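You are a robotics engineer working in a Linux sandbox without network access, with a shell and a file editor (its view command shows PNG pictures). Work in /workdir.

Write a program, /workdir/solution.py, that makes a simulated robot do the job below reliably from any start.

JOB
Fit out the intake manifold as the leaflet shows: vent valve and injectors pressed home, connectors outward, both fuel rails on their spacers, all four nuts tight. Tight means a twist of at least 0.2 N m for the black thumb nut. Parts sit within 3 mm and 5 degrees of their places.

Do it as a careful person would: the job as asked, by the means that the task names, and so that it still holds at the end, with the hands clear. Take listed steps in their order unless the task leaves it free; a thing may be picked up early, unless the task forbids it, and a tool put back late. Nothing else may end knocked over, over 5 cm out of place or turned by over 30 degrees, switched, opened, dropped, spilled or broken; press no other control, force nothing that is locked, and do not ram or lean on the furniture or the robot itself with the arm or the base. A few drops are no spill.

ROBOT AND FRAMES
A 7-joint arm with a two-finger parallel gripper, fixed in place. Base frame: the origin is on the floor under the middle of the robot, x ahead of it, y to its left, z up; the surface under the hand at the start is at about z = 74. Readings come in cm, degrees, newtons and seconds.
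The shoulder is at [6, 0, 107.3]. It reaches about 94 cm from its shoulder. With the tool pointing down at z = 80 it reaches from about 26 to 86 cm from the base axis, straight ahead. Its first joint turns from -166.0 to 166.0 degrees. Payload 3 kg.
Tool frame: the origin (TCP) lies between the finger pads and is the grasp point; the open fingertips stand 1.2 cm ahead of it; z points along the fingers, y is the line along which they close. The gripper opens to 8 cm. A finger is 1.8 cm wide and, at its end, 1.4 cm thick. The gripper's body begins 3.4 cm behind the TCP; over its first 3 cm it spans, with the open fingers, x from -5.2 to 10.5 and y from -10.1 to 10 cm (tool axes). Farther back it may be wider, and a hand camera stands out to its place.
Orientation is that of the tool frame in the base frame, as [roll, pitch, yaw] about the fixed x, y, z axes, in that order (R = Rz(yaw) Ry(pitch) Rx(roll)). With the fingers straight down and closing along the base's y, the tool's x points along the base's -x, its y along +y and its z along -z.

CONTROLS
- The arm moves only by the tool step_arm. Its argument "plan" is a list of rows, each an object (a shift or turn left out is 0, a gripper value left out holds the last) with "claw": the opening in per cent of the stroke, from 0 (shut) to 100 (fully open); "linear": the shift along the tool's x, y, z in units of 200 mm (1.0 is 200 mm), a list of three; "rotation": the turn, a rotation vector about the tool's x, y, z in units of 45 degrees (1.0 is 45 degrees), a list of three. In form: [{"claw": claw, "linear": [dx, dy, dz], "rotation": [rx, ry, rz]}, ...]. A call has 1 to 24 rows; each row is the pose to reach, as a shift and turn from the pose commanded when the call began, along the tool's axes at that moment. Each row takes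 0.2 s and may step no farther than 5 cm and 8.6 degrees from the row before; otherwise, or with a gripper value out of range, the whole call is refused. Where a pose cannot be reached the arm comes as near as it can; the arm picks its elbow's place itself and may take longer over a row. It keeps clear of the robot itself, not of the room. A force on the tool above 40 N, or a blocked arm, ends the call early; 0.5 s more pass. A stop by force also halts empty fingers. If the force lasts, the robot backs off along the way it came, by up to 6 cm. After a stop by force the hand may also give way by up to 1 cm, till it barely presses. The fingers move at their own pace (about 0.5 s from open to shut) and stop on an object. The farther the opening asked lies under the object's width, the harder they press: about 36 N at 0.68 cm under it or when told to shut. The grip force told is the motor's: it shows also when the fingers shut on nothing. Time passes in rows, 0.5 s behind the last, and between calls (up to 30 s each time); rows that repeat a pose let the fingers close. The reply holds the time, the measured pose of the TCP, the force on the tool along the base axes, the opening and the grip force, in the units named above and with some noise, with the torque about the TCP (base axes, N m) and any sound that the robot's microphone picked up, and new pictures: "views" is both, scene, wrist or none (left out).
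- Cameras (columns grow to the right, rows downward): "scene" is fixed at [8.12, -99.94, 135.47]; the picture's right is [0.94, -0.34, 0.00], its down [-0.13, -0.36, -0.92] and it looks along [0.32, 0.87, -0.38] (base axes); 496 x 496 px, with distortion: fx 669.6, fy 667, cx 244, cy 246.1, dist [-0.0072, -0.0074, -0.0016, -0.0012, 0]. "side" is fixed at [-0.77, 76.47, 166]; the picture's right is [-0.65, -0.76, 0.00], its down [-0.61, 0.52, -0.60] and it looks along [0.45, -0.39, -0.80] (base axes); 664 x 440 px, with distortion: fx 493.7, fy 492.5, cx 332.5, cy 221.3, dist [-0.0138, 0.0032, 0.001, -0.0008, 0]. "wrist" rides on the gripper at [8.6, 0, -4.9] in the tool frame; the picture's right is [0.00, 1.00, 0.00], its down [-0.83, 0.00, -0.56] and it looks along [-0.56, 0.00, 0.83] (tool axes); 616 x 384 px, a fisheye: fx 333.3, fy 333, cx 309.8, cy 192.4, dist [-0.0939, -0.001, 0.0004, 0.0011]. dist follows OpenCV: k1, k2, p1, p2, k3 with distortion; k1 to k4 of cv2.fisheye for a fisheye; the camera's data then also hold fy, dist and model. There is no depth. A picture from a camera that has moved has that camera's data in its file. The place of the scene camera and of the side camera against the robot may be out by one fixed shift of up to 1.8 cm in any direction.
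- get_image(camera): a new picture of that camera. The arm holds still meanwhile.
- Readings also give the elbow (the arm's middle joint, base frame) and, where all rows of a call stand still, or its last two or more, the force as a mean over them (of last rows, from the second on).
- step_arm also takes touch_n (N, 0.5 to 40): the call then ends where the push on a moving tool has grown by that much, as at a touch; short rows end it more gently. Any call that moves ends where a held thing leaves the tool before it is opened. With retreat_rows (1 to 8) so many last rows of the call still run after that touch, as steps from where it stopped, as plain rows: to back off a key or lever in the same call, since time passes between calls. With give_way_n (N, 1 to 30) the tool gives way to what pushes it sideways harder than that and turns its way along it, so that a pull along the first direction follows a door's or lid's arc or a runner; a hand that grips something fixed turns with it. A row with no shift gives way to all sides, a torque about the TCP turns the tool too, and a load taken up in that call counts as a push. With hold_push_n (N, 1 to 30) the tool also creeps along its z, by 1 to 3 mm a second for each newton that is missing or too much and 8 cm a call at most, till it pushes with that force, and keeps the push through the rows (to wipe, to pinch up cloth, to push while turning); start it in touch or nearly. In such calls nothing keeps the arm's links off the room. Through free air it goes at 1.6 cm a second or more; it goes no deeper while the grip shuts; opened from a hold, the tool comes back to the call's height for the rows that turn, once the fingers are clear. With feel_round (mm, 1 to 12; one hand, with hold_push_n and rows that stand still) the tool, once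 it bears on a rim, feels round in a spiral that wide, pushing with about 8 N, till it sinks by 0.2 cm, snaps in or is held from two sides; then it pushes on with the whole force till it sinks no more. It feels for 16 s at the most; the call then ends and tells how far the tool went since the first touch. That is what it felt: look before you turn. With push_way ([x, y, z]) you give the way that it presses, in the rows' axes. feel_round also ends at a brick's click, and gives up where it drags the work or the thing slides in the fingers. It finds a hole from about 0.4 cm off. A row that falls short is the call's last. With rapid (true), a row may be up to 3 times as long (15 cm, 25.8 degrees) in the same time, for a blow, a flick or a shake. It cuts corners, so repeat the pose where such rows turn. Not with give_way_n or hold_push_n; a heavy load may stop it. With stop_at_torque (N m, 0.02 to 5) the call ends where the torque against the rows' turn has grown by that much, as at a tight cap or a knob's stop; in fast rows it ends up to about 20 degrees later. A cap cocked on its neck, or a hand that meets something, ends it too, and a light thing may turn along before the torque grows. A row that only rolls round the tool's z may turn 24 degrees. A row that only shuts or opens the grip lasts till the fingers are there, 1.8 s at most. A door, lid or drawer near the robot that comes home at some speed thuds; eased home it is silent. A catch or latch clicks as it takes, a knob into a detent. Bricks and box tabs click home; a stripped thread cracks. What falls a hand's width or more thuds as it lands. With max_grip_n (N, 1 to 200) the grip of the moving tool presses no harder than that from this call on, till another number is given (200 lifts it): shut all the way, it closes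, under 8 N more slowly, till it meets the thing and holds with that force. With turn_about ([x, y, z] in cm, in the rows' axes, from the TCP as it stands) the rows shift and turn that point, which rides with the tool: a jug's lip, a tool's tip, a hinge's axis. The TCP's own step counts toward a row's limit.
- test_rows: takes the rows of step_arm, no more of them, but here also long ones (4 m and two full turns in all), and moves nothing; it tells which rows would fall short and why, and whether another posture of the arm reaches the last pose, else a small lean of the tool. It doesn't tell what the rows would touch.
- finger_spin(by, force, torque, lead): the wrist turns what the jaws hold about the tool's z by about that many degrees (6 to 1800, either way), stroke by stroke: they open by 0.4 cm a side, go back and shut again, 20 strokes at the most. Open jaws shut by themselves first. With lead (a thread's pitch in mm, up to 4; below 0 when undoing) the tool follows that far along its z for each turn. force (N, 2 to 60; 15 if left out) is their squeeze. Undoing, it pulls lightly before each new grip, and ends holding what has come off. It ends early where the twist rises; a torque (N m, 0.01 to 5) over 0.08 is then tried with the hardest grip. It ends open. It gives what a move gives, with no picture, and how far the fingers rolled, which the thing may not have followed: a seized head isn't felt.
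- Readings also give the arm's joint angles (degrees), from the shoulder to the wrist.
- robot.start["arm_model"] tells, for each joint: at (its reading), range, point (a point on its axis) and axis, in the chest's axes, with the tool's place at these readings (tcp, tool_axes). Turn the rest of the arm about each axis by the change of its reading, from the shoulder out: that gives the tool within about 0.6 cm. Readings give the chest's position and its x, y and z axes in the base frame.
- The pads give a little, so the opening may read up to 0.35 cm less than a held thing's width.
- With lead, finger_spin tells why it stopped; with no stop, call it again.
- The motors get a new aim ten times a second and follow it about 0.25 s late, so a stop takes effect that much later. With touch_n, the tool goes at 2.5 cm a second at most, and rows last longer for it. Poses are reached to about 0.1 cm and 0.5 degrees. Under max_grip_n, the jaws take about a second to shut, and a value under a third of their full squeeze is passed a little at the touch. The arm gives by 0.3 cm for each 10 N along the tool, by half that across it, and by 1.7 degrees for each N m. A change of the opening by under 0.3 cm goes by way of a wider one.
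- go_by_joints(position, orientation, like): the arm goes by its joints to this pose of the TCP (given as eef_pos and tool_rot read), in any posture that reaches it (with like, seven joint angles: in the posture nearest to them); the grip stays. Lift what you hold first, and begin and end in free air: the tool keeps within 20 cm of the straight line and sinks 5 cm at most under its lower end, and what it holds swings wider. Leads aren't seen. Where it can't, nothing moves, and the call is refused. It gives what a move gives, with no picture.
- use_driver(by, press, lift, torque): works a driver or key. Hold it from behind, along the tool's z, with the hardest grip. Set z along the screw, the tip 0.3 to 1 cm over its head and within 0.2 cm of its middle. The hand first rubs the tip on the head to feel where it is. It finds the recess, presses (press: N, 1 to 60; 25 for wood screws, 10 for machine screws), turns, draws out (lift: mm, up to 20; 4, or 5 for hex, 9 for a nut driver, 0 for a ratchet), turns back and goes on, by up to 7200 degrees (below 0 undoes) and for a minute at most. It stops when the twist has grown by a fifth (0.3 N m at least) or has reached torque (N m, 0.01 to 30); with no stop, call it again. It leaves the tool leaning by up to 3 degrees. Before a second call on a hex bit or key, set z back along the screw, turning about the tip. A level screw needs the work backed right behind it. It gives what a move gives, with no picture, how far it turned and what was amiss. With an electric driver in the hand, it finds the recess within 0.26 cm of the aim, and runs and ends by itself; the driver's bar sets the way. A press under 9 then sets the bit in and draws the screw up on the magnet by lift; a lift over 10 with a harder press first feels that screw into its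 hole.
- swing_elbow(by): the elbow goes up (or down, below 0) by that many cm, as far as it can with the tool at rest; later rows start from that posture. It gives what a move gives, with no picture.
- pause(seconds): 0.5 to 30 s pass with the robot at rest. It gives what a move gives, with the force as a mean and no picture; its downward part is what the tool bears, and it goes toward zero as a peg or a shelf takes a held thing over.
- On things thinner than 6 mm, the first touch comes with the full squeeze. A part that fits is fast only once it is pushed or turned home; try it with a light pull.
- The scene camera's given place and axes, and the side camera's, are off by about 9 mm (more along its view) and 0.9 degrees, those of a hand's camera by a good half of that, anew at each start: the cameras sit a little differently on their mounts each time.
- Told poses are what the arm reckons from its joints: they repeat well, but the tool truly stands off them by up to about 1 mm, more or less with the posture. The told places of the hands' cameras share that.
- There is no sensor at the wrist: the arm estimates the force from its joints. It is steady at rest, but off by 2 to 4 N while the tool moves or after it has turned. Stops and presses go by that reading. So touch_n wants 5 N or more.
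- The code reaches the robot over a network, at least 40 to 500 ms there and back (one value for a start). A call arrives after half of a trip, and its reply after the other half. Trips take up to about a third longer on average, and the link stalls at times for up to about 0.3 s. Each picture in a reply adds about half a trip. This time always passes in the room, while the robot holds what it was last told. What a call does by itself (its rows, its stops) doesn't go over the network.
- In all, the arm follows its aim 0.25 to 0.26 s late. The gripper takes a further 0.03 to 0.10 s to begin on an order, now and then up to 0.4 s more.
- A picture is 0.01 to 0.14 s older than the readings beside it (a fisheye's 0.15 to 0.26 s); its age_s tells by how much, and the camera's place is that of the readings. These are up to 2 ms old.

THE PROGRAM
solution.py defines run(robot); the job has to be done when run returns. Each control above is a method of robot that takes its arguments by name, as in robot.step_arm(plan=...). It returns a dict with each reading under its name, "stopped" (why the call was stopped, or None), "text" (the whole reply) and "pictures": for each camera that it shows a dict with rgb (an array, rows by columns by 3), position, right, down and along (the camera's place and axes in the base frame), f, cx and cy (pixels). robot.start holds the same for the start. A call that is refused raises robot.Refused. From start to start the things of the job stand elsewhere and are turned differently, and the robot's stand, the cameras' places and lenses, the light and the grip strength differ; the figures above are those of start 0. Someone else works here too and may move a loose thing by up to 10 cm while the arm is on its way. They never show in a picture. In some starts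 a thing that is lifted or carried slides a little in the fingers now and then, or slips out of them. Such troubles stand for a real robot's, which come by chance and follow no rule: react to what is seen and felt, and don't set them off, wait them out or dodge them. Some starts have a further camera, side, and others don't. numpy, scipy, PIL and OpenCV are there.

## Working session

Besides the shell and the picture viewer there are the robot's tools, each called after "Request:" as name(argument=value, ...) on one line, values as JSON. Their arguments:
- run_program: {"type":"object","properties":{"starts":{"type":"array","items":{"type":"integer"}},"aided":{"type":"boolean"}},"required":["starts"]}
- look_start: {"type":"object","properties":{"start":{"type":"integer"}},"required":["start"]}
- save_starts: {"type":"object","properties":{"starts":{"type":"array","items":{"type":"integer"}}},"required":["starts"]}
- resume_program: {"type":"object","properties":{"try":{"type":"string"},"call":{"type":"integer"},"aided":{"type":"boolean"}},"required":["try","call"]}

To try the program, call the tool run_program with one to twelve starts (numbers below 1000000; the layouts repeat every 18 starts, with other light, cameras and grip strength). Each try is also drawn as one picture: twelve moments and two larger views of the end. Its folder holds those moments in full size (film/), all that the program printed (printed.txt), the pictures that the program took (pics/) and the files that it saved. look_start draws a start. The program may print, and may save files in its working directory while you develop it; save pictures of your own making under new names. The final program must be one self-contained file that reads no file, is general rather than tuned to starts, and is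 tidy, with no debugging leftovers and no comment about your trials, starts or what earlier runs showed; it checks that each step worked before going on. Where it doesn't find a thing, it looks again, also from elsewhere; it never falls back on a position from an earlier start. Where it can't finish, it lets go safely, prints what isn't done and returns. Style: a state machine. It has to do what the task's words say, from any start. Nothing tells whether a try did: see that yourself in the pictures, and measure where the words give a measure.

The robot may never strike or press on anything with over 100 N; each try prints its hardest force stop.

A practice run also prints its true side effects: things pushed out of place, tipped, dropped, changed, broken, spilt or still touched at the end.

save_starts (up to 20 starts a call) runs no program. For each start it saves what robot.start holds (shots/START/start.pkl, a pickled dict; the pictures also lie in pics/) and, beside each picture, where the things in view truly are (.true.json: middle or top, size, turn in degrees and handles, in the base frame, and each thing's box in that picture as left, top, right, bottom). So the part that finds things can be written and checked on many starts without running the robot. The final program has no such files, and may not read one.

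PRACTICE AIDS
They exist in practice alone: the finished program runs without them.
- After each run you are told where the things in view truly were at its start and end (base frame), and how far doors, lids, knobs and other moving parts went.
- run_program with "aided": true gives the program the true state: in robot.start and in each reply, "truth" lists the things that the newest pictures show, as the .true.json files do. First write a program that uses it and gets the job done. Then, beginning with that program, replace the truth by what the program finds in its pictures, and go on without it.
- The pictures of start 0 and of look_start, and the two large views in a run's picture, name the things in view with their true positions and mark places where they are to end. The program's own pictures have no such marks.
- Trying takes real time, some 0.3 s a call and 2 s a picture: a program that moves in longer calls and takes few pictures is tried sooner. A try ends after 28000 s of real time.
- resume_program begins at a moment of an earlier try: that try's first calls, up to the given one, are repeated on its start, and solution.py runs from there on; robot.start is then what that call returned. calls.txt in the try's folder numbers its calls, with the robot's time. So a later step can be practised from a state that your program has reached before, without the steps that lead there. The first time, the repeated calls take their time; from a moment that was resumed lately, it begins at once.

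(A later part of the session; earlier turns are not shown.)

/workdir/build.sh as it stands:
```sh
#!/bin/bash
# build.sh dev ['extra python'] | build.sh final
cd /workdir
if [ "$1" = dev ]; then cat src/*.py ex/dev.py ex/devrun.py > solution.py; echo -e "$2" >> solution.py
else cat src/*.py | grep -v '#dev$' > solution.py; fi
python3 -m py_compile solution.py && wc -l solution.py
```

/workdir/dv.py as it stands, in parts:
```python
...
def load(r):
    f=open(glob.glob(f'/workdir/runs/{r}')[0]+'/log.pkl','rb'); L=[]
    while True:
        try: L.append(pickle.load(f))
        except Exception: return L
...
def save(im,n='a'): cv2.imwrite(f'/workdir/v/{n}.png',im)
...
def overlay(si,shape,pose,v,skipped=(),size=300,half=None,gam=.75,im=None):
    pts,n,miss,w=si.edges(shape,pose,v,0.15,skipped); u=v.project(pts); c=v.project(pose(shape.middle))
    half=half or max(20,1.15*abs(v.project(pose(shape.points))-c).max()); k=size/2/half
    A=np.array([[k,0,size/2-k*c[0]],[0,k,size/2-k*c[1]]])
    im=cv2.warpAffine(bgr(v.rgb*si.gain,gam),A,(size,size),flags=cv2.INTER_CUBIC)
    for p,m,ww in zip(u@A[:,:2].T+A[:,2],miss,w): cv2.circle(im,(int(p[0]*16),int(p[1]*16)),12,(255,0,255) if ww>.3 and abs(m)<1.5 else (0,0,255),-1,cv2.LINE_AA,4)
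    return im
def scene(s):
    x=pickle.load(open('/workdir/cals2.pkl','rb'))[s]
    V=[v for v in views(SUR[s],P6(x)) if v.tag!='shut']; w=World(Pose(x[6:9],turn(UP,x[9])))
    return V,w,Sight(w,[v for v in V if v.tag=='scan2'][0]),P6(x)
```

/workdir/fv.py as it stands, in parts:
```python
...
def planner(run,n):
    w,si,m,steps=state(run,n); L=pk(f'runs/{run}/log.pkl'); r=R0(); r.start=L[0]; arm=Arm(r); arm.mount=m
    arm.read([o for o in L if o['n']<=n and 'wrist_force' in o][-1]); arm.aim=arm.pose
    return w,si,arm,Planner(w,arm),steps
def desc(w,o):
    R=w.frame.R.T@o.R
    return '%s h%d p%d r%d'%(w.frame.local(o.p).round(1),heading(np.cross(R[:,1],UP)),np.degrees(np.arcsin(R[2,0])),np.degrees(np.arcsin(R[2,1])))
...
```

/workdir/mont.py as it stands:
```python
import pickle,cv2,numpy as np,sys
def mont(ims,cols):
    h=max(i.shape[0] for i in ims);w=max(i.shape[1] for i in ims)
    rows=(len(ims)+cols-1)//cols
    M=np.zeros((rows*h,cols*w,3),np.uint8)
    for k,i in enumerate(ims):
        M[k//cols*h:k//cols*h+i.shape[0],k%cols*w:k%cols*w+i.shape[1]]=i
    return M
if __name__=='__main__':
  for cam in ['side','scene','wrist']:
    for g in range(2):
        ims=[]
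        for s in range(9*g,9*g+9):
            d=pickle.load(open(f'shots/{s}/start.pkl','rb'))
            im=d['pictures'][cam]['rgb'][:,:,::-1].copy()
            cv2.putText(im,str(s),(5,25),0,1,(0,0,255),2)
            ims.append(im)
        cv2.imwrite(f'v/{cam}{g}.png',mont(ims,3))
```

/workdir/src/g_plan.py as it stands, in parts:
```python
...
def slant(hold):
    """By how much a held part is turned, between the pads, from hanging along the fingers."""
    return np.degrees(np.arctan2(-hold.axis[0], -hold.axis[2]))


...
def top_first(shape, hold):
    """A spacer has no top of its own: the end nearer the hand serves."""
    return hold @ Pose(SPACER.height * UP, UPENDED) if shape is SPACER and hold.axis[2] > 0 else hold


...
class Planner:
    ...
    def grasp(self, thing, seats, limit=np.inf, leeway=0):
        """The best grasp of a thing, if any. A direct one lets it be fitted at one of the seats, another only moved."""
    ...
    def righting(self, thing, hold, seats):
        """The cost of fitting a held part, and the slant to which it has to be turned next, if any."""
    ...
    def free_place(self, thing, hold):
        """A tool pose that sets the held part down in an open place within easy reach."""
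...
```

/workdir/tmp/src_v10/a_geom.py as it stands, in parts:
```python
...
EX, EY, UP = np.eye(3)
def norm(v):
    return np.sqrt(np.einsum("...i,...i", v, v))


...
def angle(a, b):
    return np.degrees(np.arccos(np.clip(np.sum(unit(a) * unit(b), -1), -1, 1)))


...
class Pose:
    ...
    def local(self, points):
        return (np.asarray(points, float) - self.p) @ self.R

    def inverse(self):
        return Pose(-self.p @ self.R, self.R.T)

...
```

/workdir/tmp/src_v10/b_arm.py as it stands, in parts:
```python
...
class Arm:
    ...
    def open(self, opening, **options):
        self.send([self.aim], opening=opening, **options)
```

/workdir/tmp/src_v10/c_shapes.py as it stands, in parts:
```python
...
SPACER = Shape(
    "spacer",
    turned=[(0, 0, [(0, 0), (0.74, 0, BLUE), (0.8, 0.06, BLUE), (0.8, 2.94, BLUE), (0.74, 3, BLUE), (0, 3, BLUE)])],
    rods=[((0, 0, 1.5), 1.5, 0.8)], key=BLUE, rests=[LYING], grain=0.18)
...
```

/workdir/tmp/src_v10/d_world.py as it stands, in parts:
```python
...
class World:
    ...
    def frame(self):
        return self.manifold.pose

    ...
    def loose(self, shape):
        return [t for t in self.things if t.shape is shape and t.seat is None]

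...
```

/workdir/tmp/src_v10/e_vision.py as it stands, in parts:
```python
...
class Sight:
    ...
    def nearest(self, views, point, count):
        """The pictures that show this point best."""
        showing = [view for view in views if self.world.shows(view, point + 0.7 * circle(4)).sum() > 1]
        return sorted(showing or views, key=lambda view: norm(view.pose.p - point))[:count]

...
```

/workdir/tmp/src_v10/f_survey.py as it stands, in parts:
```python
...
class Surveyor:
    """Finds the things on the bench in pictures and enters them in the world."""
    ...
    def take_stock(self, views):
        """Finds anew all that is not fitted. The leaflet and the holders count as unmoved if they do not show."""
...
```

```bash
cd /workdir && sed -n 1,203p src/c_shapes.py | sed -n 120,203p; cat src/d_world.py | sed -n 1,75p; ls runs | grep -E "start(2|20|110|128|146|164|182)$"
```

```text
def enter_boxes(eye, rays, half):
    """How far rays go until they enter boxes; all is given in the boxes' own frames."""
    inverse = 1 / (rays + 1e-12)
    middle, spread = -eye * inverse, half * abs(inverse)
    near, far = middle - spread, middle + spread
    near = np.maximum(np.maximum(near[..., 0], near[..., 1]), near[..., 2])
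    far = np.minimum(np.minimum(far[..., 0], far[..., 1]), far[..., 2])
    return np.where((near < far) & (near > 0), near, np.inf)


def slab(name, x, y, z, material):
    return Shape(name, blocks=[((0, 0, z / 2), (x / 2, y / 2, z / 2), material)], key=material, grain=0.12 * np.sqrt(x + y))


# The manifold's frame: on the bench under its middle, x from the throttle to the blind end.
PITCH, PORT_ROW, STUD_ROW = 11.18, 10.2, 7.8
PORTS = np.array([[k * PITCH, side * PORT_ROW, 6.3] for side in (-1, 1) for k in (-1.5, -0.5, 0.5, 1.5)])
POSTS = np.array([[k * PITCH, side * STUD_ROW, 9.0] for side in (-1, 1) for k in (-1, 1)])
VENT = np.array([6.0, 0.0, 10.3])
STUD_TOP = 14.3
LEDGE = np.array([20.0, 0.0, 9.0])  # the upper edge of the plenum's blind end

LYING, UPENDED = turn(EY, 90), turn(EY, 180)

MANIFOLD = Shape(
    "manifold",
    turned=[(x, y, [(1.2, z - 1.2), (1.2, z, OTHER), (bore + 0.22, z, BRIGHT), (bore, z - 0.25, BRIGHT),
                    (bore, z - 1.2, BLACK), (0, z - 1.19, BLACK)])
            for (x, y, z), bore in zip([VENT, *PORTS], [0.6] + 8 * [0.69])]
    + [(x, y, [(0.95, 1.8), (0.95, z, OTHER), (0.3, z, OTHER), (0.3, z + 0.7, OTHER), (0.3, STUD_TOP - 0.08, BRIGHT),
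               (0.22, STUD_TOP, BRIGHT), (0, STUD_TOP, BRIGHT)]) for x, y, z in POSTS],
    rods=[((x, y, z - 1.2), 1.2, 1.2) for x, y, z in [*PORTS, VENT]]
    + [((x, y, z / 2), z / 2, 0.95) for x, y, z in POSTS] + [((x, y, STUD_TOP - 3), 3, 0.3) for x, y, _ in POSTS])
CASTING = Shape(
    "casting",
    blocks=[((0, 0, 6), (20, 5, 3), METAL), ((-21.4, 0, 6), (1.4, 2.7, 2.7), METAL)]
    + [((0, side * 9.8, 1), (21.1, 2.5, 1.05), METAL) for side in (-1, 1)]
    + [((x, np.sign(y) * at, top / 2 + 1), (1.85, half, top / 2 - 1), METAL)
       for x, y, _ in PORTS for at, half, top in ((6, 1, 7.3), (7.6, 0.6, 6.7), (8.8, 0.6, 5.7), (10.5, 1.1, 4.6))], grain=9)
INJECTOR = Shape(
    "injector",
    turned=[(0, 0, [(0, 0), (0.44, 0, METAL), (0.54, 0.12, METAL), (0.54, 0.35, METAL), (0.67, 0.52, GREEN),
                    (0.56, 0.7, GREEN), (0.62, 0.8, METAL), (0.62, 1.38, BLACK), (0.95, 1.38, METAL),
                    (0.95, 1.68, METAL), (0.85, 1.68, METAL), (0.85, 2.9, METAL), (0.95, 2.9, YELLOW),
                    (0.95, 4.9, YELLOW), (0.65, 5.22, YELLOW), (0.62, 5.92, BLACK), (0.67, 6.1, BLUE),
                    (0.54, 6.27, BLUE), (0.54, 6.5, METAL), (0.44, 6.6, METAL), (0, 6.6, METAL)])],
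    blocks=[((0, 1.7, 3.95), (0.68, 0.93, 0.57), BLACK)],
    rods=[((0, 0, 3.3), 3.3, 0.65), ((0, 0, 3.25), 1.9, 0.95)], key=YELLOW,
    rests=[LYING @ turn(UP, roll) for roll in (-10, 90, 190)] + [turn(EX, -58)])
VALVE = Shape(
    "vent valve",
    turned=[(0, 0, [(0, 0), (0.5, 0, BRASS), (0.55, 0.1, BRASS), (0.55, 1.08, BRASS), (0.98, 1.08, BRASS),
                    (0.98, 2.7, BRASS), (0.4, 3.08, BRASS), (0.4, 3.58, BRASS), (0.49, 3.58, BRASS),
                    (0.35, 4.17, BRASS), (0, 4.17, BRASS)])],
    rods=[((0, 0, 2.1), 2.1, 0.5), ((0, 0, 1.95), 0.87, 1.0)], key=BRASS, rests=[LYING])
SPACER = Shape(
    "spacer",
    turned=[(0, 0, [(0, 0), (0.74, 0, BLUE), (0.8, 0.06, BLUE), (0.8, 2.94, BLUE), (0.74, 3, BLUE), (0, 3, BLUE)])],
    rods=[((0, 0, 1.5), 1.5, 0.8)], key=BLUE, rests=[LYING], grain=0.18)
NUT = Shape(
    "nut",
    turned=[(0, 0, [(0, 0), (0.8, 0, BLACK), (0.8, 0.6, BLACK), (1.28, 0.65, BLACK), (1.28, 1.6, BLACK),
                    (1.18, 1.7, BLACK), (0, 1.7, BLACK)])],
    rods=[((0, 0, 0.85), 0.85, 1.3)], key=BLACK, rests=[LYING, UPENDED, turn(EY, 53)], grain=0.2)
EARS = np.array([[k * PITCH, STUD_ROW - PORT_ROW, 1.6] for k in (-1, 1)])
RAIL = Shape(
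    "fuel rail",
    turned=[(x, y, [(0.38, z), (1.0, z, RED), (1.0, z + 0.8, RED), (0.38, z + 0.8, RED), (0.38, z, RED)])
            for x, y, z in EARS],
    blocks=[((0, 0, 1.2), (20.1, 1.06, 1.16), RED)] + [((x, y + 0.95, z + 0.4), (0.8, 0.4, 0.4), RED) for x, y, z in EARS]
    + [((side * 20.6, 0, 1.2), (0.5, 0.6, 0.6), BLACK) for side in (-1, 1)],
    rods=[((x, y, z + 0.4), 0.4, 1.0) for x, y, z in EARS], key=RED, grain=0.4,
    rests=[turn(EX, roll) for roll in (90, 180, 270)])
RACK = slab("injector rack", 11.1, 21.6, 1.9, WOOD)
BOARD = slab("peg board", 10.7, 21.6, 0.75, WOOD)
BLOCK = slab("valve block", 4.4, 4.4, 1.8, WOOD)
LEAFLET = slab("leaflet", 42.0, 0.3, 29.7, PAPER)
LEAFLET_LEAN = 28.6
PEGS = Shape("pegs", turned=[(0, 0, [(0.25, 0.75), (0.25, 2.0, WOOD)])],
             rods=[((x, y, 1.0), 1.0, 0.25) for x in (-2.65, 2.65) for y in (2.7, 8.0)])


# ------------------------------------------------------------------------------ world

class Thing:
    def __init__(self, shape, pose, score=1.0, views=(), seat=None):
        self.shape, self.pose, self.score = shape, pose, score
        self.seat = seat    # where it is fitted
        self.views = views  # the pictures it was found in
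        self.hemmed = None  # whether parts yet to be fitted would bar the way to it

    @property
    def middle(self):
        return self.pose(self.shape.middle)


class Seat:
    """A part's place in the manifold's frame, and how far above it the part first meets its bore or stud."""

    def __init__(self, shape, place, depth):
        self.shape, self.depth = shape, depth
        self.pose = Pose(place, turn(UP, 0 if place[1] >= 0 else 180))
        self.cramped = (shape is INJECTOR) * ramp(norm(level(place - VENT)), 21, 11)
        self.fast = False   # its part has snapped in, or is pressed or screwed down
        self.sound = False  # its part was found to be as it should
        self.done = False   # nothing more is to be done here
        self.corrections = 0


def leaflet_steps():
    """The seats, step by step."""
    return [[Seat(VALVE, VENT - 1.1 * UP, 1.1)],
            [Seat(INJECTOR, port - 1.3 * UP, 1.3) for port in PORTS],
            [Seat(SPACER, post, 5.3) for post in POSTS],
            [Seat(RAIL, np.array([0, side * PORT_ROW, 10.4]), 2.3) for side in (-1, 1)],
            [Seat(NUT, post + 3.8 * UP, 1.5) for post in POSTS]]


def hand_boxes(gap):
    """The hand's bulk in the tool frame, as rows of middle and half sizes. The fingers come first."""
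    spans = [((-x, x), side * (gap / 2 + np.array(y)), z) for x, y, z in
             ((0.9, (0, 1.4), (-0.8, 1.2)), (0.95, (0.1, 1.85), (-1.6, -0.8)), (1.05, (0.3, 2.55), (-3.4, -1.6)))
             for side in (-1, 1)]
    spans += [((-2, 2), (-10.1, 10.1), (-9, -3.4)), ((-5.3, -2), (-1.7, 1.7), (-9, -4.5)),
              ((-3.2, 3.2), (-10.3, 10.3), (-12.3, -8.3)), ((6.3, 11), (-1.8, 1.8), (-9.5, -5.1)),
              ((2, 6.5), (-1.8, 1.8), (-10, -7.3)), ((-4.6, 4.6), (-4.6, 4.6), (-27, -10)),
              ((-3.2, 3.2), (-9, -4), (-16, -11))]
    spans = np.array(spans)
    return np.c_[spans.mean(2), np.ptp(spans, axis=2) / 2]


def solids_of(things):
    """Middles, axes, half sizes and radii of all the boxes and rods of these things."""
    middles = np.concatenate([t.pose(t.shape.solids[:, :3]) for t in things])
    axes = np.concatenate([[t.pose.R] * len(t.shape.solids) for t in things])
    sizes = np.concatenate([t.shape.solids[:, 3:] for t in things])
    return middles, axes, sizes[:, :3], sizes[:, 3]


def clearance(poses, boxes, things, enough=2.0):
    """For each pose the gap between boxes that ride on it and the things; negative where they overlap."""
    p, R = stack(poses)
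    middles, axes, half, radius = solids_of(things)
    bounds = half + radius[:, None] * [1, 1, 0]
    least = np.full(len(p), enough)
    for box in boxes:
        between = (p + R @ box[:3])[:, None] - middles
        rough = norm(np.maximum(abs(np.einsum("psi,sij->psj", between, axes)) - bounds, 0)) - norm(box[3:6])
        i, k = np.nonzero(rough < least[:, None])
        own = np.swapaxes(R[i], 1, 2) @ axes[k]
        offset = np.einsum("ni,nij->nj", between[i, k], axes[k])
        crossed = np.cross(own[:, :, None], np.eye(3)).reshape(-1, 9, 3)
        lines = unit(np.concatenate([own, np.broadcast_to(np.eye(3), own.shape), crossed + 1e-6], 1))
        gaps = (abs(lines @ offset[..., None]) - abs(lines) @ half[k][..., None])[..., 0]
        gaps -= radius[k, None] * norm(lines[..., :2]) + abs(lines @ np.swapaxes(own, 1, 2)) @ box[3:6]
        np.minimum.at(least, i, gaps.max(1, initial=-99))
    return least
005_start2
```

```bash
cd /workdir && ls shots/2 shots/2/pics shots/20/pics; python3 - <<'E'
import json,glob
for s in (2,20):
    seen={}
    for f in glob.glob(f'shots/{s}/**/*.true.json',recursive=True):
        d=json.load(open(f))
        d=d if isinstance(d,list) else d.get('things',d)
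        for t in d:
            seen[t['name']]=t
    for k,t in seen.items():
        if 'spacer' in k or 'manifold' in k: print(s,{a:b for a,b in t.items() if a!='box'})
E
ls runs/005_start2/pics | head -30
```

```text
shots/2:
pics
start.pkl

shots/2/pics:
000_scene.json
000_scene.png
000_scene.true.json
000_side.json
000_side.png
000_side.true.json
000_wrist.json
000_wrist.png
000_wrist.true.json

shots/20/pics:
000_scene.json
000_scene.png
000_scene.true.json
000_side.json
000_side.png
000_side.true.json
000_wrist.json
000_wrist.png
000_wrist.true.json
2 {'name': 'rail spacer', 'centre': [60.3, -2.5, 75.5], 'size': [1.6, 1.6, 3.0], 'yaw': 156.0, 'tilt': 0, 'foot_top_z': [74.0, 77.0]}
20 {'name': 'rail spacer', 'centre': [60.3, -2.5, 75.5], 'size': [1.6, 1.6, 3.0], 'yaw': 156.0, 'tilt': 0, 'foot_top_z': [74.0, 77.0]}
000_scene.json
000_scene.png
000_side.json
000_side.png
000_wrist.json
000_wrist.png
001_wrist.json
001_wrist.png
002_wrist.json
002_wrist.png
004_wrist.json
004_wrist.png
005_wrist.json
005_wrist.png
007_wrist.json
007_wrist.png
008_wrist.json
008_wrist.png
010_wrist.json
010_wrist.png
011_wrist.json
011_wrist.png
012_wrist.json
012_wrist.png
014_wrist.json
014_wrist.png
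015_wrist.json
015_wrist.png
017_wrist.json
017_wrist.png
```

```bash
cd /workdir && cat dv.py | head -60; ls runs/005_start2; cat runs/005_start2/log.txt | head -50 | cut -c1-200
```

```text
"""dev helpers: load logs as Views using the src modules"""
import sys,glob,pickle,types,os,cv2,numpy as np
from mont import mont
np.set_printoptions(precision=2,suppress=True,linewidth=170)
S=types.ModuleType('S'); sys.modules['S']=S; S.LOG=sys.stdout; S.note=lambda *a,**k:print(*a)
for f in sorted(glob.glob('/workdir/src/*.py')): exec(compile(open(f).read(),f,'exec'),S.__dict__)
globals().update({k:v for k,v in S.__dict__.items() if not k.startswith('__')})
def load(r):
    f=open(glob.glob(f'/workdir/runs/{r}')[0]+'/log.pkl','rb'); L=[]
    while True:
        try: L.append(pickle.load(f))
        except Exception: return L
def toolpose(o): return Pose(o['eef_pos'],Rotation.from_euler('xyz',o['tool_rot'],degrees=True).as_matrix())
def views(r,mount=None):
    out=[]
    for o in (load(r) if isinstance(r,str) else r):
        if 'wrist' in o.get('pictures',{}):
            v=View(o['pictures']['wrist'],toolpose(o),o['finger_gap'],mount or Pose()); v.tag=o['tag']; v.o=o; v.n=o.get('n'); out.append(v)
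    return out
def bgr(a,gam=1): return np.ascontiguousarray((255*(np.clip(a,0,255)/255.)**gam).astype(np.uint8)[...,::-1])
def save(im,n='a'): cv2.imwrite(f'/workdir/v/{n}.png',im)
def plane(v,c,w,h,res,ex,ey,grid=0,gam=0.7):
    u=(np.arange(int(w/res)+1)*res-w/2); t=(np.arange(int(h/res)+1)*res-h/2)
    im=bgr(v.sample(v.project(np.array(c)+u[None,:,None]*np.array(ex)+t[:,None,None]*np.array(ey))),gam)
    if grid:
        for a in np.arange(-int(w/2/grid),int(w/2/grid)+1)*grid:
            for b in np.arange(-int(h/2/grid),int(h/2/grid)+1)*grid:
                cv2.circle(im,(int(round((a+w/2)/res)),int(round((b+h/2)/res))),2 if a==0 or b==0 else 1,(255,0,255),-1)
    return im
def label(im,t): cv2.putText(im,str(t),(3,14),0,.5,(0,0,255),1); return im
SUR={int(d.split('start')[1]):os.path.basename(d) for d in glob.glob('/workdir/runs/00[56]_start*')}
SUR=dict(sorted(SUR.items()))
def P6(x): return Pose(x[:3],Rotation.from_rotvec(x[3:6],degrees=True).as_matrix())
def survey(s):
    x=pickle.load(open('/workdir/cals.pkl','rb'))[s]
    return views(SUR[s],P6(x)),Pose(x[6:9],turn(UP,x[9]))
def overlay(si,shape,pose,v,skipped=(),size=300,half=None,gam=.75,im=None):
    pts,n,miss,w=si.edges(shape,pose,v,0.15,skipped); u=v.project(pts); c=v.project(pose(shape.middle))
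    half=half or max(20,1.15*abs(v.project(pose(shape.points))-c).max()); k=size/2/half
    A=np.array([[k,0,size/2-k*c[0]],[0,k,size/2-k*c[1]]])
    im=cv2.warpAffine(bgr(v.rgb*si.gain,gam),A,(size,size),flags=cv2.INTER_CUBIC)
    for p,m,ww in zip(u@A[:,:2].T+A[:,2],miss,w): cv2.circle(im,(int(p[0]*16),int(p[1]*16)),12,(255,0,255) if ww>.3 and abs(m)<1.5 else (0,0,255),-1,cv2.LINE_AA,4)
    return im
def scene(s):
    x=pickle.load(open('/workdir/cals2.pkl','rb'))[s]
    V=[v for v in views(SUR[s],P6(x)) if v.tag!='shut']; w=World(Pose(x[6:9],turn(UP,x[9])))
    return V,w,Sight(w,[v for v in V if v.tag=='scan2'][0]),P6(x)
calls.txt
film
film.png
log.pkl
log.txt
pics
printed.txt
solution.py
  #1 12P  t=3/4(3.9) p=[39.36, 28.01, 114.97] F=[-0.1, 0.8, 0.8] gap=7.99/0  
    q [ 56.1  -9.9 -14.9 115.2  -2.   93.7   2. ] [ 40. -10.  -0. 115.   0.  94.  -0.] [0.05 0.05]
manifold 7.1 [49.8 36.  73. ] [-0.   -0.05]
  #2 6P  t=5/7(3.4) p=[48.21, 34.61, 110.34] F=[-0.3, 0.5, 0.4] gap=7.99/0  
    q [ 57.   15.2 -20.1  92.1   3.8  97.8  -3.2] [39. 14.  0. 92. -0. 98. -0.] [0.03 0.28]
manifold 7.8 [57.7 28.1 73.5] [0.02 0.46]
  #3 14P  t=9/12(4.3) p=[53.62, 33.29, 104.78] F=[0.3, 1.2, 0.1] gap=7.99/0  
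    q [ 57.3   8.4 -26.  112.2  14.6  62.4  76. ] [ 31.   7.   2. 113.  10.  61.  79.] [0.07 0.31]
  #4 23P  t=14/16(4.4) p=[60.36, 21.97, 104.76] F=[-0.3, 2.0, 2.0] gap=7.99/0  
    q [ 45.3   8.6 -21.7 112.1  -7.2  60.4 -86.2] [ 26.   8.  -2. 112. -10.  60. -84.] [0.04 0.36]
  #5 13P  t=18/20(4.2) p=[60.44, 28.71, 107.49] F=[-1.3, 2.0, 1.4] gap=7.99/0  
    q [  41.8    3.2  -13.4  120.2   -6.5   38.1 -160.5] [  30.    3.   -1.  120.   -8.   38. -160.] [0.06 0.25]
  #6 21P  t=23/25(4.3) p=[48.41, 18.63, 99.61] F=[0.5, 1.3, 0.5] gap=7.99/0  
    q [ 36.2 -13.  -13.5 148.    1.9  34.5 -24. ] [ 22. -12.   1. 148.   7.  35. -28.] [0.08 0.18]
  #7 8P  t=25/28(3.6) p=[40.97, 28.18, 103.06] F=[-0.3, 0.7, 0.2] gap=7.99/0  
    q [ 42.    1.5  -3.1 120.1   0.   84.4   0. ] [ 39.   2.  -0. 120.   0.  85.  -0.] [0.02 0.18]
  #8 8P  t=28/32(3.3) p=[29.44, 49.45, 103.07] F=[0.1, 0.6, 0.9] gap=7.99/0  
    q [55.2 18.7 10.8 97.2 -2.8 90.8  2.3] [65. 18.  0. 97. -0. 91. -0.] [0.03 0.12]
unreachable [ 53.47104969  63.66441119 103.05261449] [[ 5.19185605e+01  2.35946644e+01  1.43897933e+00  1.57991655e+02
   4.29482471e-01  3.11928094e+02 -5.51476807e-02]]
unreachable [ 51.31904052  60.7784072  102.86932364] [[ 5.31883273e+01  1.45333556e+02  2.23349042e+00  2.90000000e+01
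  -2.40183213e+00  2.13249117e+02  1.05630935e-01]]
  #9 7P  t=30/35(3.2) p=[48.32, 56.73, 101.85] F=[-1.1, 0.4, 0.4] gap=7.99/0  
    q [50.6 39.2  4.  67.3 -2.3 83.2  1.2] [53. 39.  0. 68. -0. 83. -0.] [0.02 0.29]
unreachable [ 72.03798477  42.46732881 103.05261449] [[ 3.14428808e+01  2.30858193e+01  1.35173791e+00  1.57888047e+02
   3.81168800e-01  3.12235871e+02 -7.57073733e-02]]
unreachable [ 69.01012184  40.51996943 102.86932364] [[ 3.28312034e+01  1.21180656e+02 -5.01662615e-02  2.90000000e+01
  -6.89981170e-01  1.90232512e+02 -7.73008048e-01]]
  #10 9P  t=33/39(3.7) p=[64.78, 37.74, 101.88] F=[-0.3, 1.0, -0.1] gap=7.99/0  
    q [34.5 36.6 -2.6 71.5  1.3 81.3 -0.6] [33. 37.  0. 71. -0. 81. -0.] [0.06 0.2 ]
unreachable [ 93.38245845  24.10890528 103.05261449] [[ 14.85164728  18.43214859   0.75451626 132.31390019   0.8546706
  358.62036986  -0.53603491]]
unreachable [ 89.91218384  23.15111795 102.86932364] [[ 1.46254496e+01  1.96421949e+01  8.84601097e-01  1.40728221e+02
   4.05196746e-01  3.39577350e+02 -2.67033870e-01]]
unreachable [ 85.04956089  21.80904589 101.85084798] [[ 1.54984812e+01  1.27948749e+02  6.07066596e-02  2.90000000e+01
  -9.87749757e-01  1.92534937e+02 -9.57580052e-01]]
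  #11 8P  t=35/43(4.6) p=[80.44, 20.5, 99.97] F=[-0.2, 1.2, 0.8] gap=7.99/0  
    q [19.4 48.  -7.  57.   5.4 74.7 -2.1] [15. 48.  0. 57. -0. 74. -0.] [0.04 0.15]
unreachable [ 81.50700303  -2.20448098 103.05261449] [[-3.31708771e+00  5.02317803e+01  1.46389847e+00  1.57386633e+02
  -1.44242976e-01  2.69390640e+02 -3.85350649e-01]]
unreachable [ 77.90849787  -2.09996765 102.86932364] [[-1.66295778e+00  7.13395124e+01  4.42363422e-02  2.90000000e+01
  -4.78997882e-02  1.19903641e+02 -5.26446270e-03]]
  #12 8P  t=38/48(4.5) p=[72.81, -1.99, 101.92] F=[0.0, 0.7, 1.0] gap=7.99/0  
    q [ 10.3  30.6 -15.5  82.3   7.7  77.5  -4.5] [-2. 30.  0. 82. -0. 77. -0.] [0.1  0.12]
  #13 7P  t=40/52(4.0) p=[59.46, 9.75, 103.14] F=[-0.4, 0.4, 0.4] gap=7.99/0  
    q [ 19.3  17.8 -10.2  98.3   2.5  90.3  -1.8] [10. 18.  0. 98. -0. 90. -0.] [0.11 0.26]
  #14 1P {'max_grip_n': 200} t=41/55(3.1) p=[59.47, 9.74, 103.13] F=[-0.8, 0.5, 0.2] gap=0.00/21  
```

```bash
cd /workdir && cat > g43.py <<'E'
from dv import *
V,w,si,m=scene(2)
su=Surveyor(si); su.take_stock(V)
for t in w.things: print(t.shape.name, w.frame.local(t.middle).round(1), round(angle(t.pose.axis,UP)), round(t.score,2))
sp=[t for t in w.things if t.shape is SPACER]
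t=min(sp,key=lambda t:abs(w.frame.local(t.middle)[1])+abs(w.frame.local(t.middle)[0])/3)
ims=[]
for v in si.nearest(V,t.middle,4):
    ims.append(overlay(si,SPACER,t.pose,v,[t],400,half=90))
save(mont(ims,2))
E
python3 g43.py
```

```text
manifold [0. 0. 8.] 0 1.0
casting [-0.8  0.   4.5] 0 1.0
leaflet [ 0.  34.6 13. ] 29 0.84
fuel rail [22.9 22.3  1.2] 0 0.84
fuel rail [-22.2  22.6   1.2] 0 0.82
injector rack [-31.5  -2.    0.9] 0 0.81
peg board [30.6 -2.   0.4] 0 0.88
valve block [40.9 -2.   0.9] 0 0.63
pegs [30.6 -2.   1.4] 0 1.0
injector [-14.8 -20.3   0.9] 90 0.71
injector [-40.4 -10.8   0.9] 90 0.71
injector [-35.6 -19.8   0.9] 90 0.68
injector [-46.3  -7.2   1. ] 90 0.66
injector [-43.8 -17.    0.9] 90 0.65
injector [-30.7  13.6   0.9] 90 0.64
injector [-42.   4.   1.] 90 0.63
injector [-43.9  12.6   1. ] 90 0.61
vent valve [22.  15.2  2.1] 0 0.9
spacer [ 15.5 -18.1   1.5] 0 0.94
spacer [ 19.7 -15.7   1.5] 1 0.92
spacer [ 23.3 -20.1   1.5] 0 0.92
spacer [1.8 6.  1.5] 0 0.84
nut [  7.9 -18.    0.9] 0 0.78
nut [ 28.2 -16.2   0.8] 0 0.73
nut [33.2 13.   0.8] 0 0.67
nut [ 42.  -12.2   0.8] 1 0.62
```

View /workdir/v/a.png

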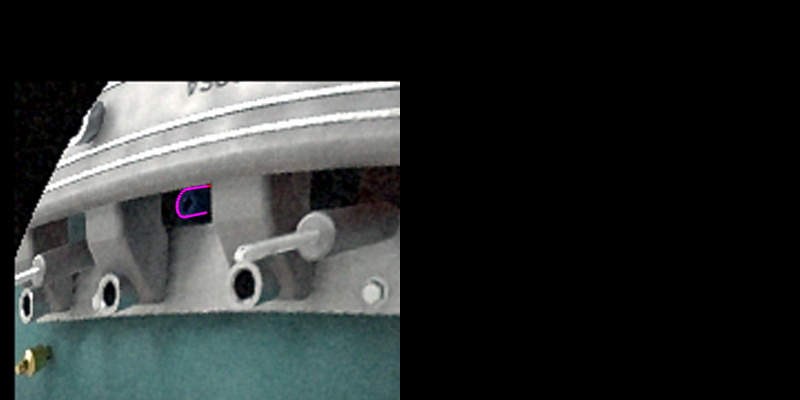

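```bash
cd /workdir && python3 dr.py 034 | cut -c1-190 | tail -60; for d in runs/03[4-7]*; do echo $d $(head -1 $d/printed.txt); done | grep -v "is fitted"
```

```text
034_start157 288 RIGHT injector g38 from [-43.4  11.8   4.6] stop [-29.1  16.9   6. ] -> (array([-38.5,  14.5,   0.9]), 90)
034_start165 578 FIT nut g30 from [-47.8  14.    4.7] stop [-32.2   4.1   7.1] -> ?
034_start167 474 FIT fuel rail g37 from [-33.8  21.4   4.4] stop [-26.2  18.3  17.8] -> (array([-31.6,  22.5,   1.2]), 0)
034_start167 524 FIT nut g35 from [  1.6 -17.3   4.8] stop [ 11.3 -11.8  17.8] -> (array([ 10.6, -15. ,   1.3]), 90)
034_start168 491 FIT fuel rail g44 from [-22.8  21.1   4.6] stop [-23.   13.7  16.7] -> (array([-22.9,  18.3,   2.2]), 90)
035_start169 326 FIT spacer g37 from [29.3  5.4  5.7] stop [11.   3.6 17.7] -> (array([12.7,  0.4,  9.7]), 90)
035_start169 355 FIT spacer g37 from [ 0.2 22.   5.2] stop [-11.2  17.2  13.5] -> ?
035_start169 419 FIT spacer g37 from [22.1  0.2 11.4] stop [22.1 15.   7.6] -> ?
035_start169 600 FIT nut g35 from [36.1  4.   5.1] stop [-3.7 17.9 10.7] -> (array([ 6. , 17.3,  1.1]), 53)
035_start171 217 RIGHT injector g0 from [47.4 -9.3  4.5] stop [47.4 -9.3  4.5] -> (array([49.7, -9.6,  0.9]), 90)
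035_start173 249 MOVE_ASIDE injector g33 from [-4.3 -2.4 16.4] stop [-3.1 -1.9 14.5] -> (array([-2.9, -1.5, 10. ]), 96)
035_start173 618 FIT nut g31 from [ 47.9 -12.7   4.8] stop [12.2  0.2 14.6] -> (array([22.9, -0. ,  0.7]), 0)
035_start174 112 RIGHT injector g28 from [-34.5 -17.1   4.3] stop [-31.9  -6.1   7.1] -> (array([-33.9, -17.5,   0.8]), 90)
035_start174 309 MOVE_ASIDE injector g26 from [-24.6 -17.    4.6] stop [-41.5  -9.2   4.3] -> (array([-35.2,  -4.5,   0.8]), 90)
035_start174 538 FIT fuel rail g29 from [33.4 20.1  4.5] stop [ 7.7 20.1  9.7] -> (array([17.6, 19.1,  1.1]), 0)
035_start175 140 RIGHT injector g36 from [-26.4  29.3   4.9] stop [ 0.8 17.9  6.3] -> (array([ 5.7, 23.9,  0.8]), 90)
035_start175 194 RIGHT injector g36 from [-3.5 17.9  9.5] stop [14.8 17.9 12.2] -> (array([ 5.2, 21.5,  0.8]), 90)
035_start175 273 FIT injector g36 from [22.3 -0.6 11.4] stop [  8.7 -15.9  13.2] -> (array([ 87.8,  -8.4, -73.2]), 90)
036_start177 96 RIGHT injector g28 from [-15.9  18.   11.3] stop [ 1.3 17.9 11. ] -> (array([-9.5, 16. ,  0.9]), 90)
036_start177 209 MOVE_ASIDE injector g28 from [-2.9 17.9 10.5] stop [-37.3   3.2   7.8] -> (array([-34.9,  14.4,   0.9]), 90)
036_start177 478 PICK fuel rail g30 from [-22.4  21.7   1.6] stop [-22.3  21.7   4.6] -> ?
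036_start178 357 FIT spacer g44 from [27.1 -6.1  6.1] stop [23.   0.1 12.6] -> (array([26.6, -3. ,  2.2]), 0)
036_start178 445 PICK fuel rail g44 from [23.5 17.   2.1] stop [23.5 17.   5. ] -> (array([23.7, 19.2,  1.1]), 0)
036_start178 508 PICK fuel rail g44 from [-32.5  22.9   1.6] stop [-32.5  22.9   4.6] -> ?
036_start178 592 FIT nut g41 from [33.   5.9  5.2] stop [13.   0.1 12.8] -> (array([-44. ,  -4.1,   3.8]), 0)
036_start180 452 PICK spacer g42 from [ 39.7 -18.4   2.4] stop [ 39.7 -18.4   5.3] -> (array([ 39.8, -18.4,   4.4]), 0)
036_start183 38 FIT vent valve g44 from [ 23.1 -16.9   5.7] stop [23.  -4.9 11.5] -> ?
036_start183 236 RIGHT injector g40 from [-31.7  29.7   4.5] stop [-24.1  18.1   5.8] -> (array([-30.4,  22.9,   1.4]), 58)
036_start183 489 MOVE_ASIDE fuel rail g0 from [-22.9  20.1   4.7] stop [-22.9  20.1   4.6] -> ?
036_start184 57 PICK injector g20 from [-28.4 -17.5   1.4] stop [-29.5 -18.7   4. ] -> (array([-29.6, -17.6,   0.9]), 90)
036_start184 96 RIGHT injector g21 from [-14.1  23.3   4.5] stop [ 0.7 23.3  5. ] -> (array([-8.8, 23.7,  0.9]), 90)
036_start184 544 FIT nut g20 from [29.2  6.3  5.1] stop [ 8.2 18.  11.6] -> ?
037_start186 61 RIGHT injector g33 from [-23.6  -9.1   6.1] stop [-23.3  -0.9  13.8] -> (array([-22.7, -11.2,   1.7]), 90)
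037_start190 193 FIT injector g40 from [ 0.5 16.1 10.6] stop [-5.4 11.2 13. ] -> (array([-5.2, 18.5,  0.9]), 90)
037_start190 448 RIGHT spacer g43 from [50.7  0.   5.2] stop [23.2 -0.1 11.3] -> (array([26.3,  0.3,  2.3]), 0)
037_start191 168 PICK injector g37 from [-46.3  -2.9   1.8] stop [-46.3  -2.9   4.8] -> (array([-47.1,  -3.2,   0.8]), 90)
037_start191 272 RIGHT injector g37 from [-44.6 -10.3   4.4] stop [-32.4   8.1   4.7] -> (array([-37.9,   1.5,   1.9]), 96)
037_start191 304 RIGHT injector g0 from [21.3 -1.2  8.2] stop [21.3 -1.2  8.2] -> (array([23. ,  1.3,  0.8]), 90)
037_start191 334 RIGHT injector g0 from [21.2 -2.7  7.7] stop [21.3 -2.6  7.7] -> (array([22.5, -5.1,  0.8]), 90)
037_start191 371 RIGHT injector g0 from [22.4 -0.7 11.4] stop [22.4 -0.7 11.5] -> (array([28.5, -6.8,  1.6]), 90)
037_start191 390 FIT injector g37 from [22.1 -1.  11.8] stop [-4.1 18.1 10.3] -> (array([-0.5, 20.5,  0.8]), 90)
runs/034_start165 Not done: 1 x nut
runs/034_start168 Not done: 1 x injector
runs/035_start175 Not done: 1 x injector, 4 x spacer, 2 x fuel rail, 4 x nut
runs/036_start178 Not done: 1 x nut
runs/036_start179 Not done: 2 x injector, 4 x spacer, 2 x fuel rail, 4 x nut
runs/037_start187 Not done: 1 x spacer, 2 x fuel rail, 4 x nut
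```

```bash
cd /workdir && ./build.sh dev "STOP=lambda job:job.tries[State.RECOVER]>8 or job.tries[State.SURVEY]>2 or job.tries[State.PICK]>10" && python3 - <<'E'
from fv import *
import time
for run,n in (('037_start187',392),('036_start185',337),('035_start172',411),('035_start169',333),('034_start167',312),('033_start145',328)):
    w,si,arm,pl,steps=planner(run,n)
    seats=[s for s in steps[2] if not s.done]
    t=min(w.loose(SPACER),key=lambda t:norm(t.middle-arm.pose.p))
    t0=time.time(); g=pl.grasp(t,seats)
    hold=top_first(SPACER,g.pose.inverse()@t.pose)
    print(run,round(g.cost,1),g.direct,desc(w,g.pose),round(slant(hold)),pl.righting(t,hold,seats),round(time.time()-t0,1))
    if not g.direct:
        arm.aim=g.pose; arm.gap=1.5; o=pl.free_place(t,hold); print('   ->',desc(w,o),angle((o@hold).axis,UP))
E
```

```text
2396 solution.py
037_start187 8.7 True [39.7 33.3  3.5] h-104 p39 r0 -40 (np.float64(1.4182232780010104), None) 21.9
036_start185 4.0 True [23.3 -1.4  1.7] h3 p29 r0 60 (np.float64(1.7735357393066455), np.float64(28.0)) 0.3
035_start172 2.8 True [50.6  0.1  2.6] h-150 p29 r0 -29 (np.float64(0.7380673059037223), None) 6.0
035_start169 4.0 True [12.7  0.4 10.7] h-9 p39 r0 50 (np.float64(1.7396717228139156), np.float64(28.0)) 0.6
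034_start167 4.0 True [23.3 -1.3  1.6] h2 p29 r0 60 (np.float64(1.7722626473168737), np.float64(28.0)) 0.3
033_start145 3.7 True [30.1 10.1  1.4] h-171 p0 r0 -90 (np.float64(1.6672675750637458), np.float64(-28.0)) 0.8
```

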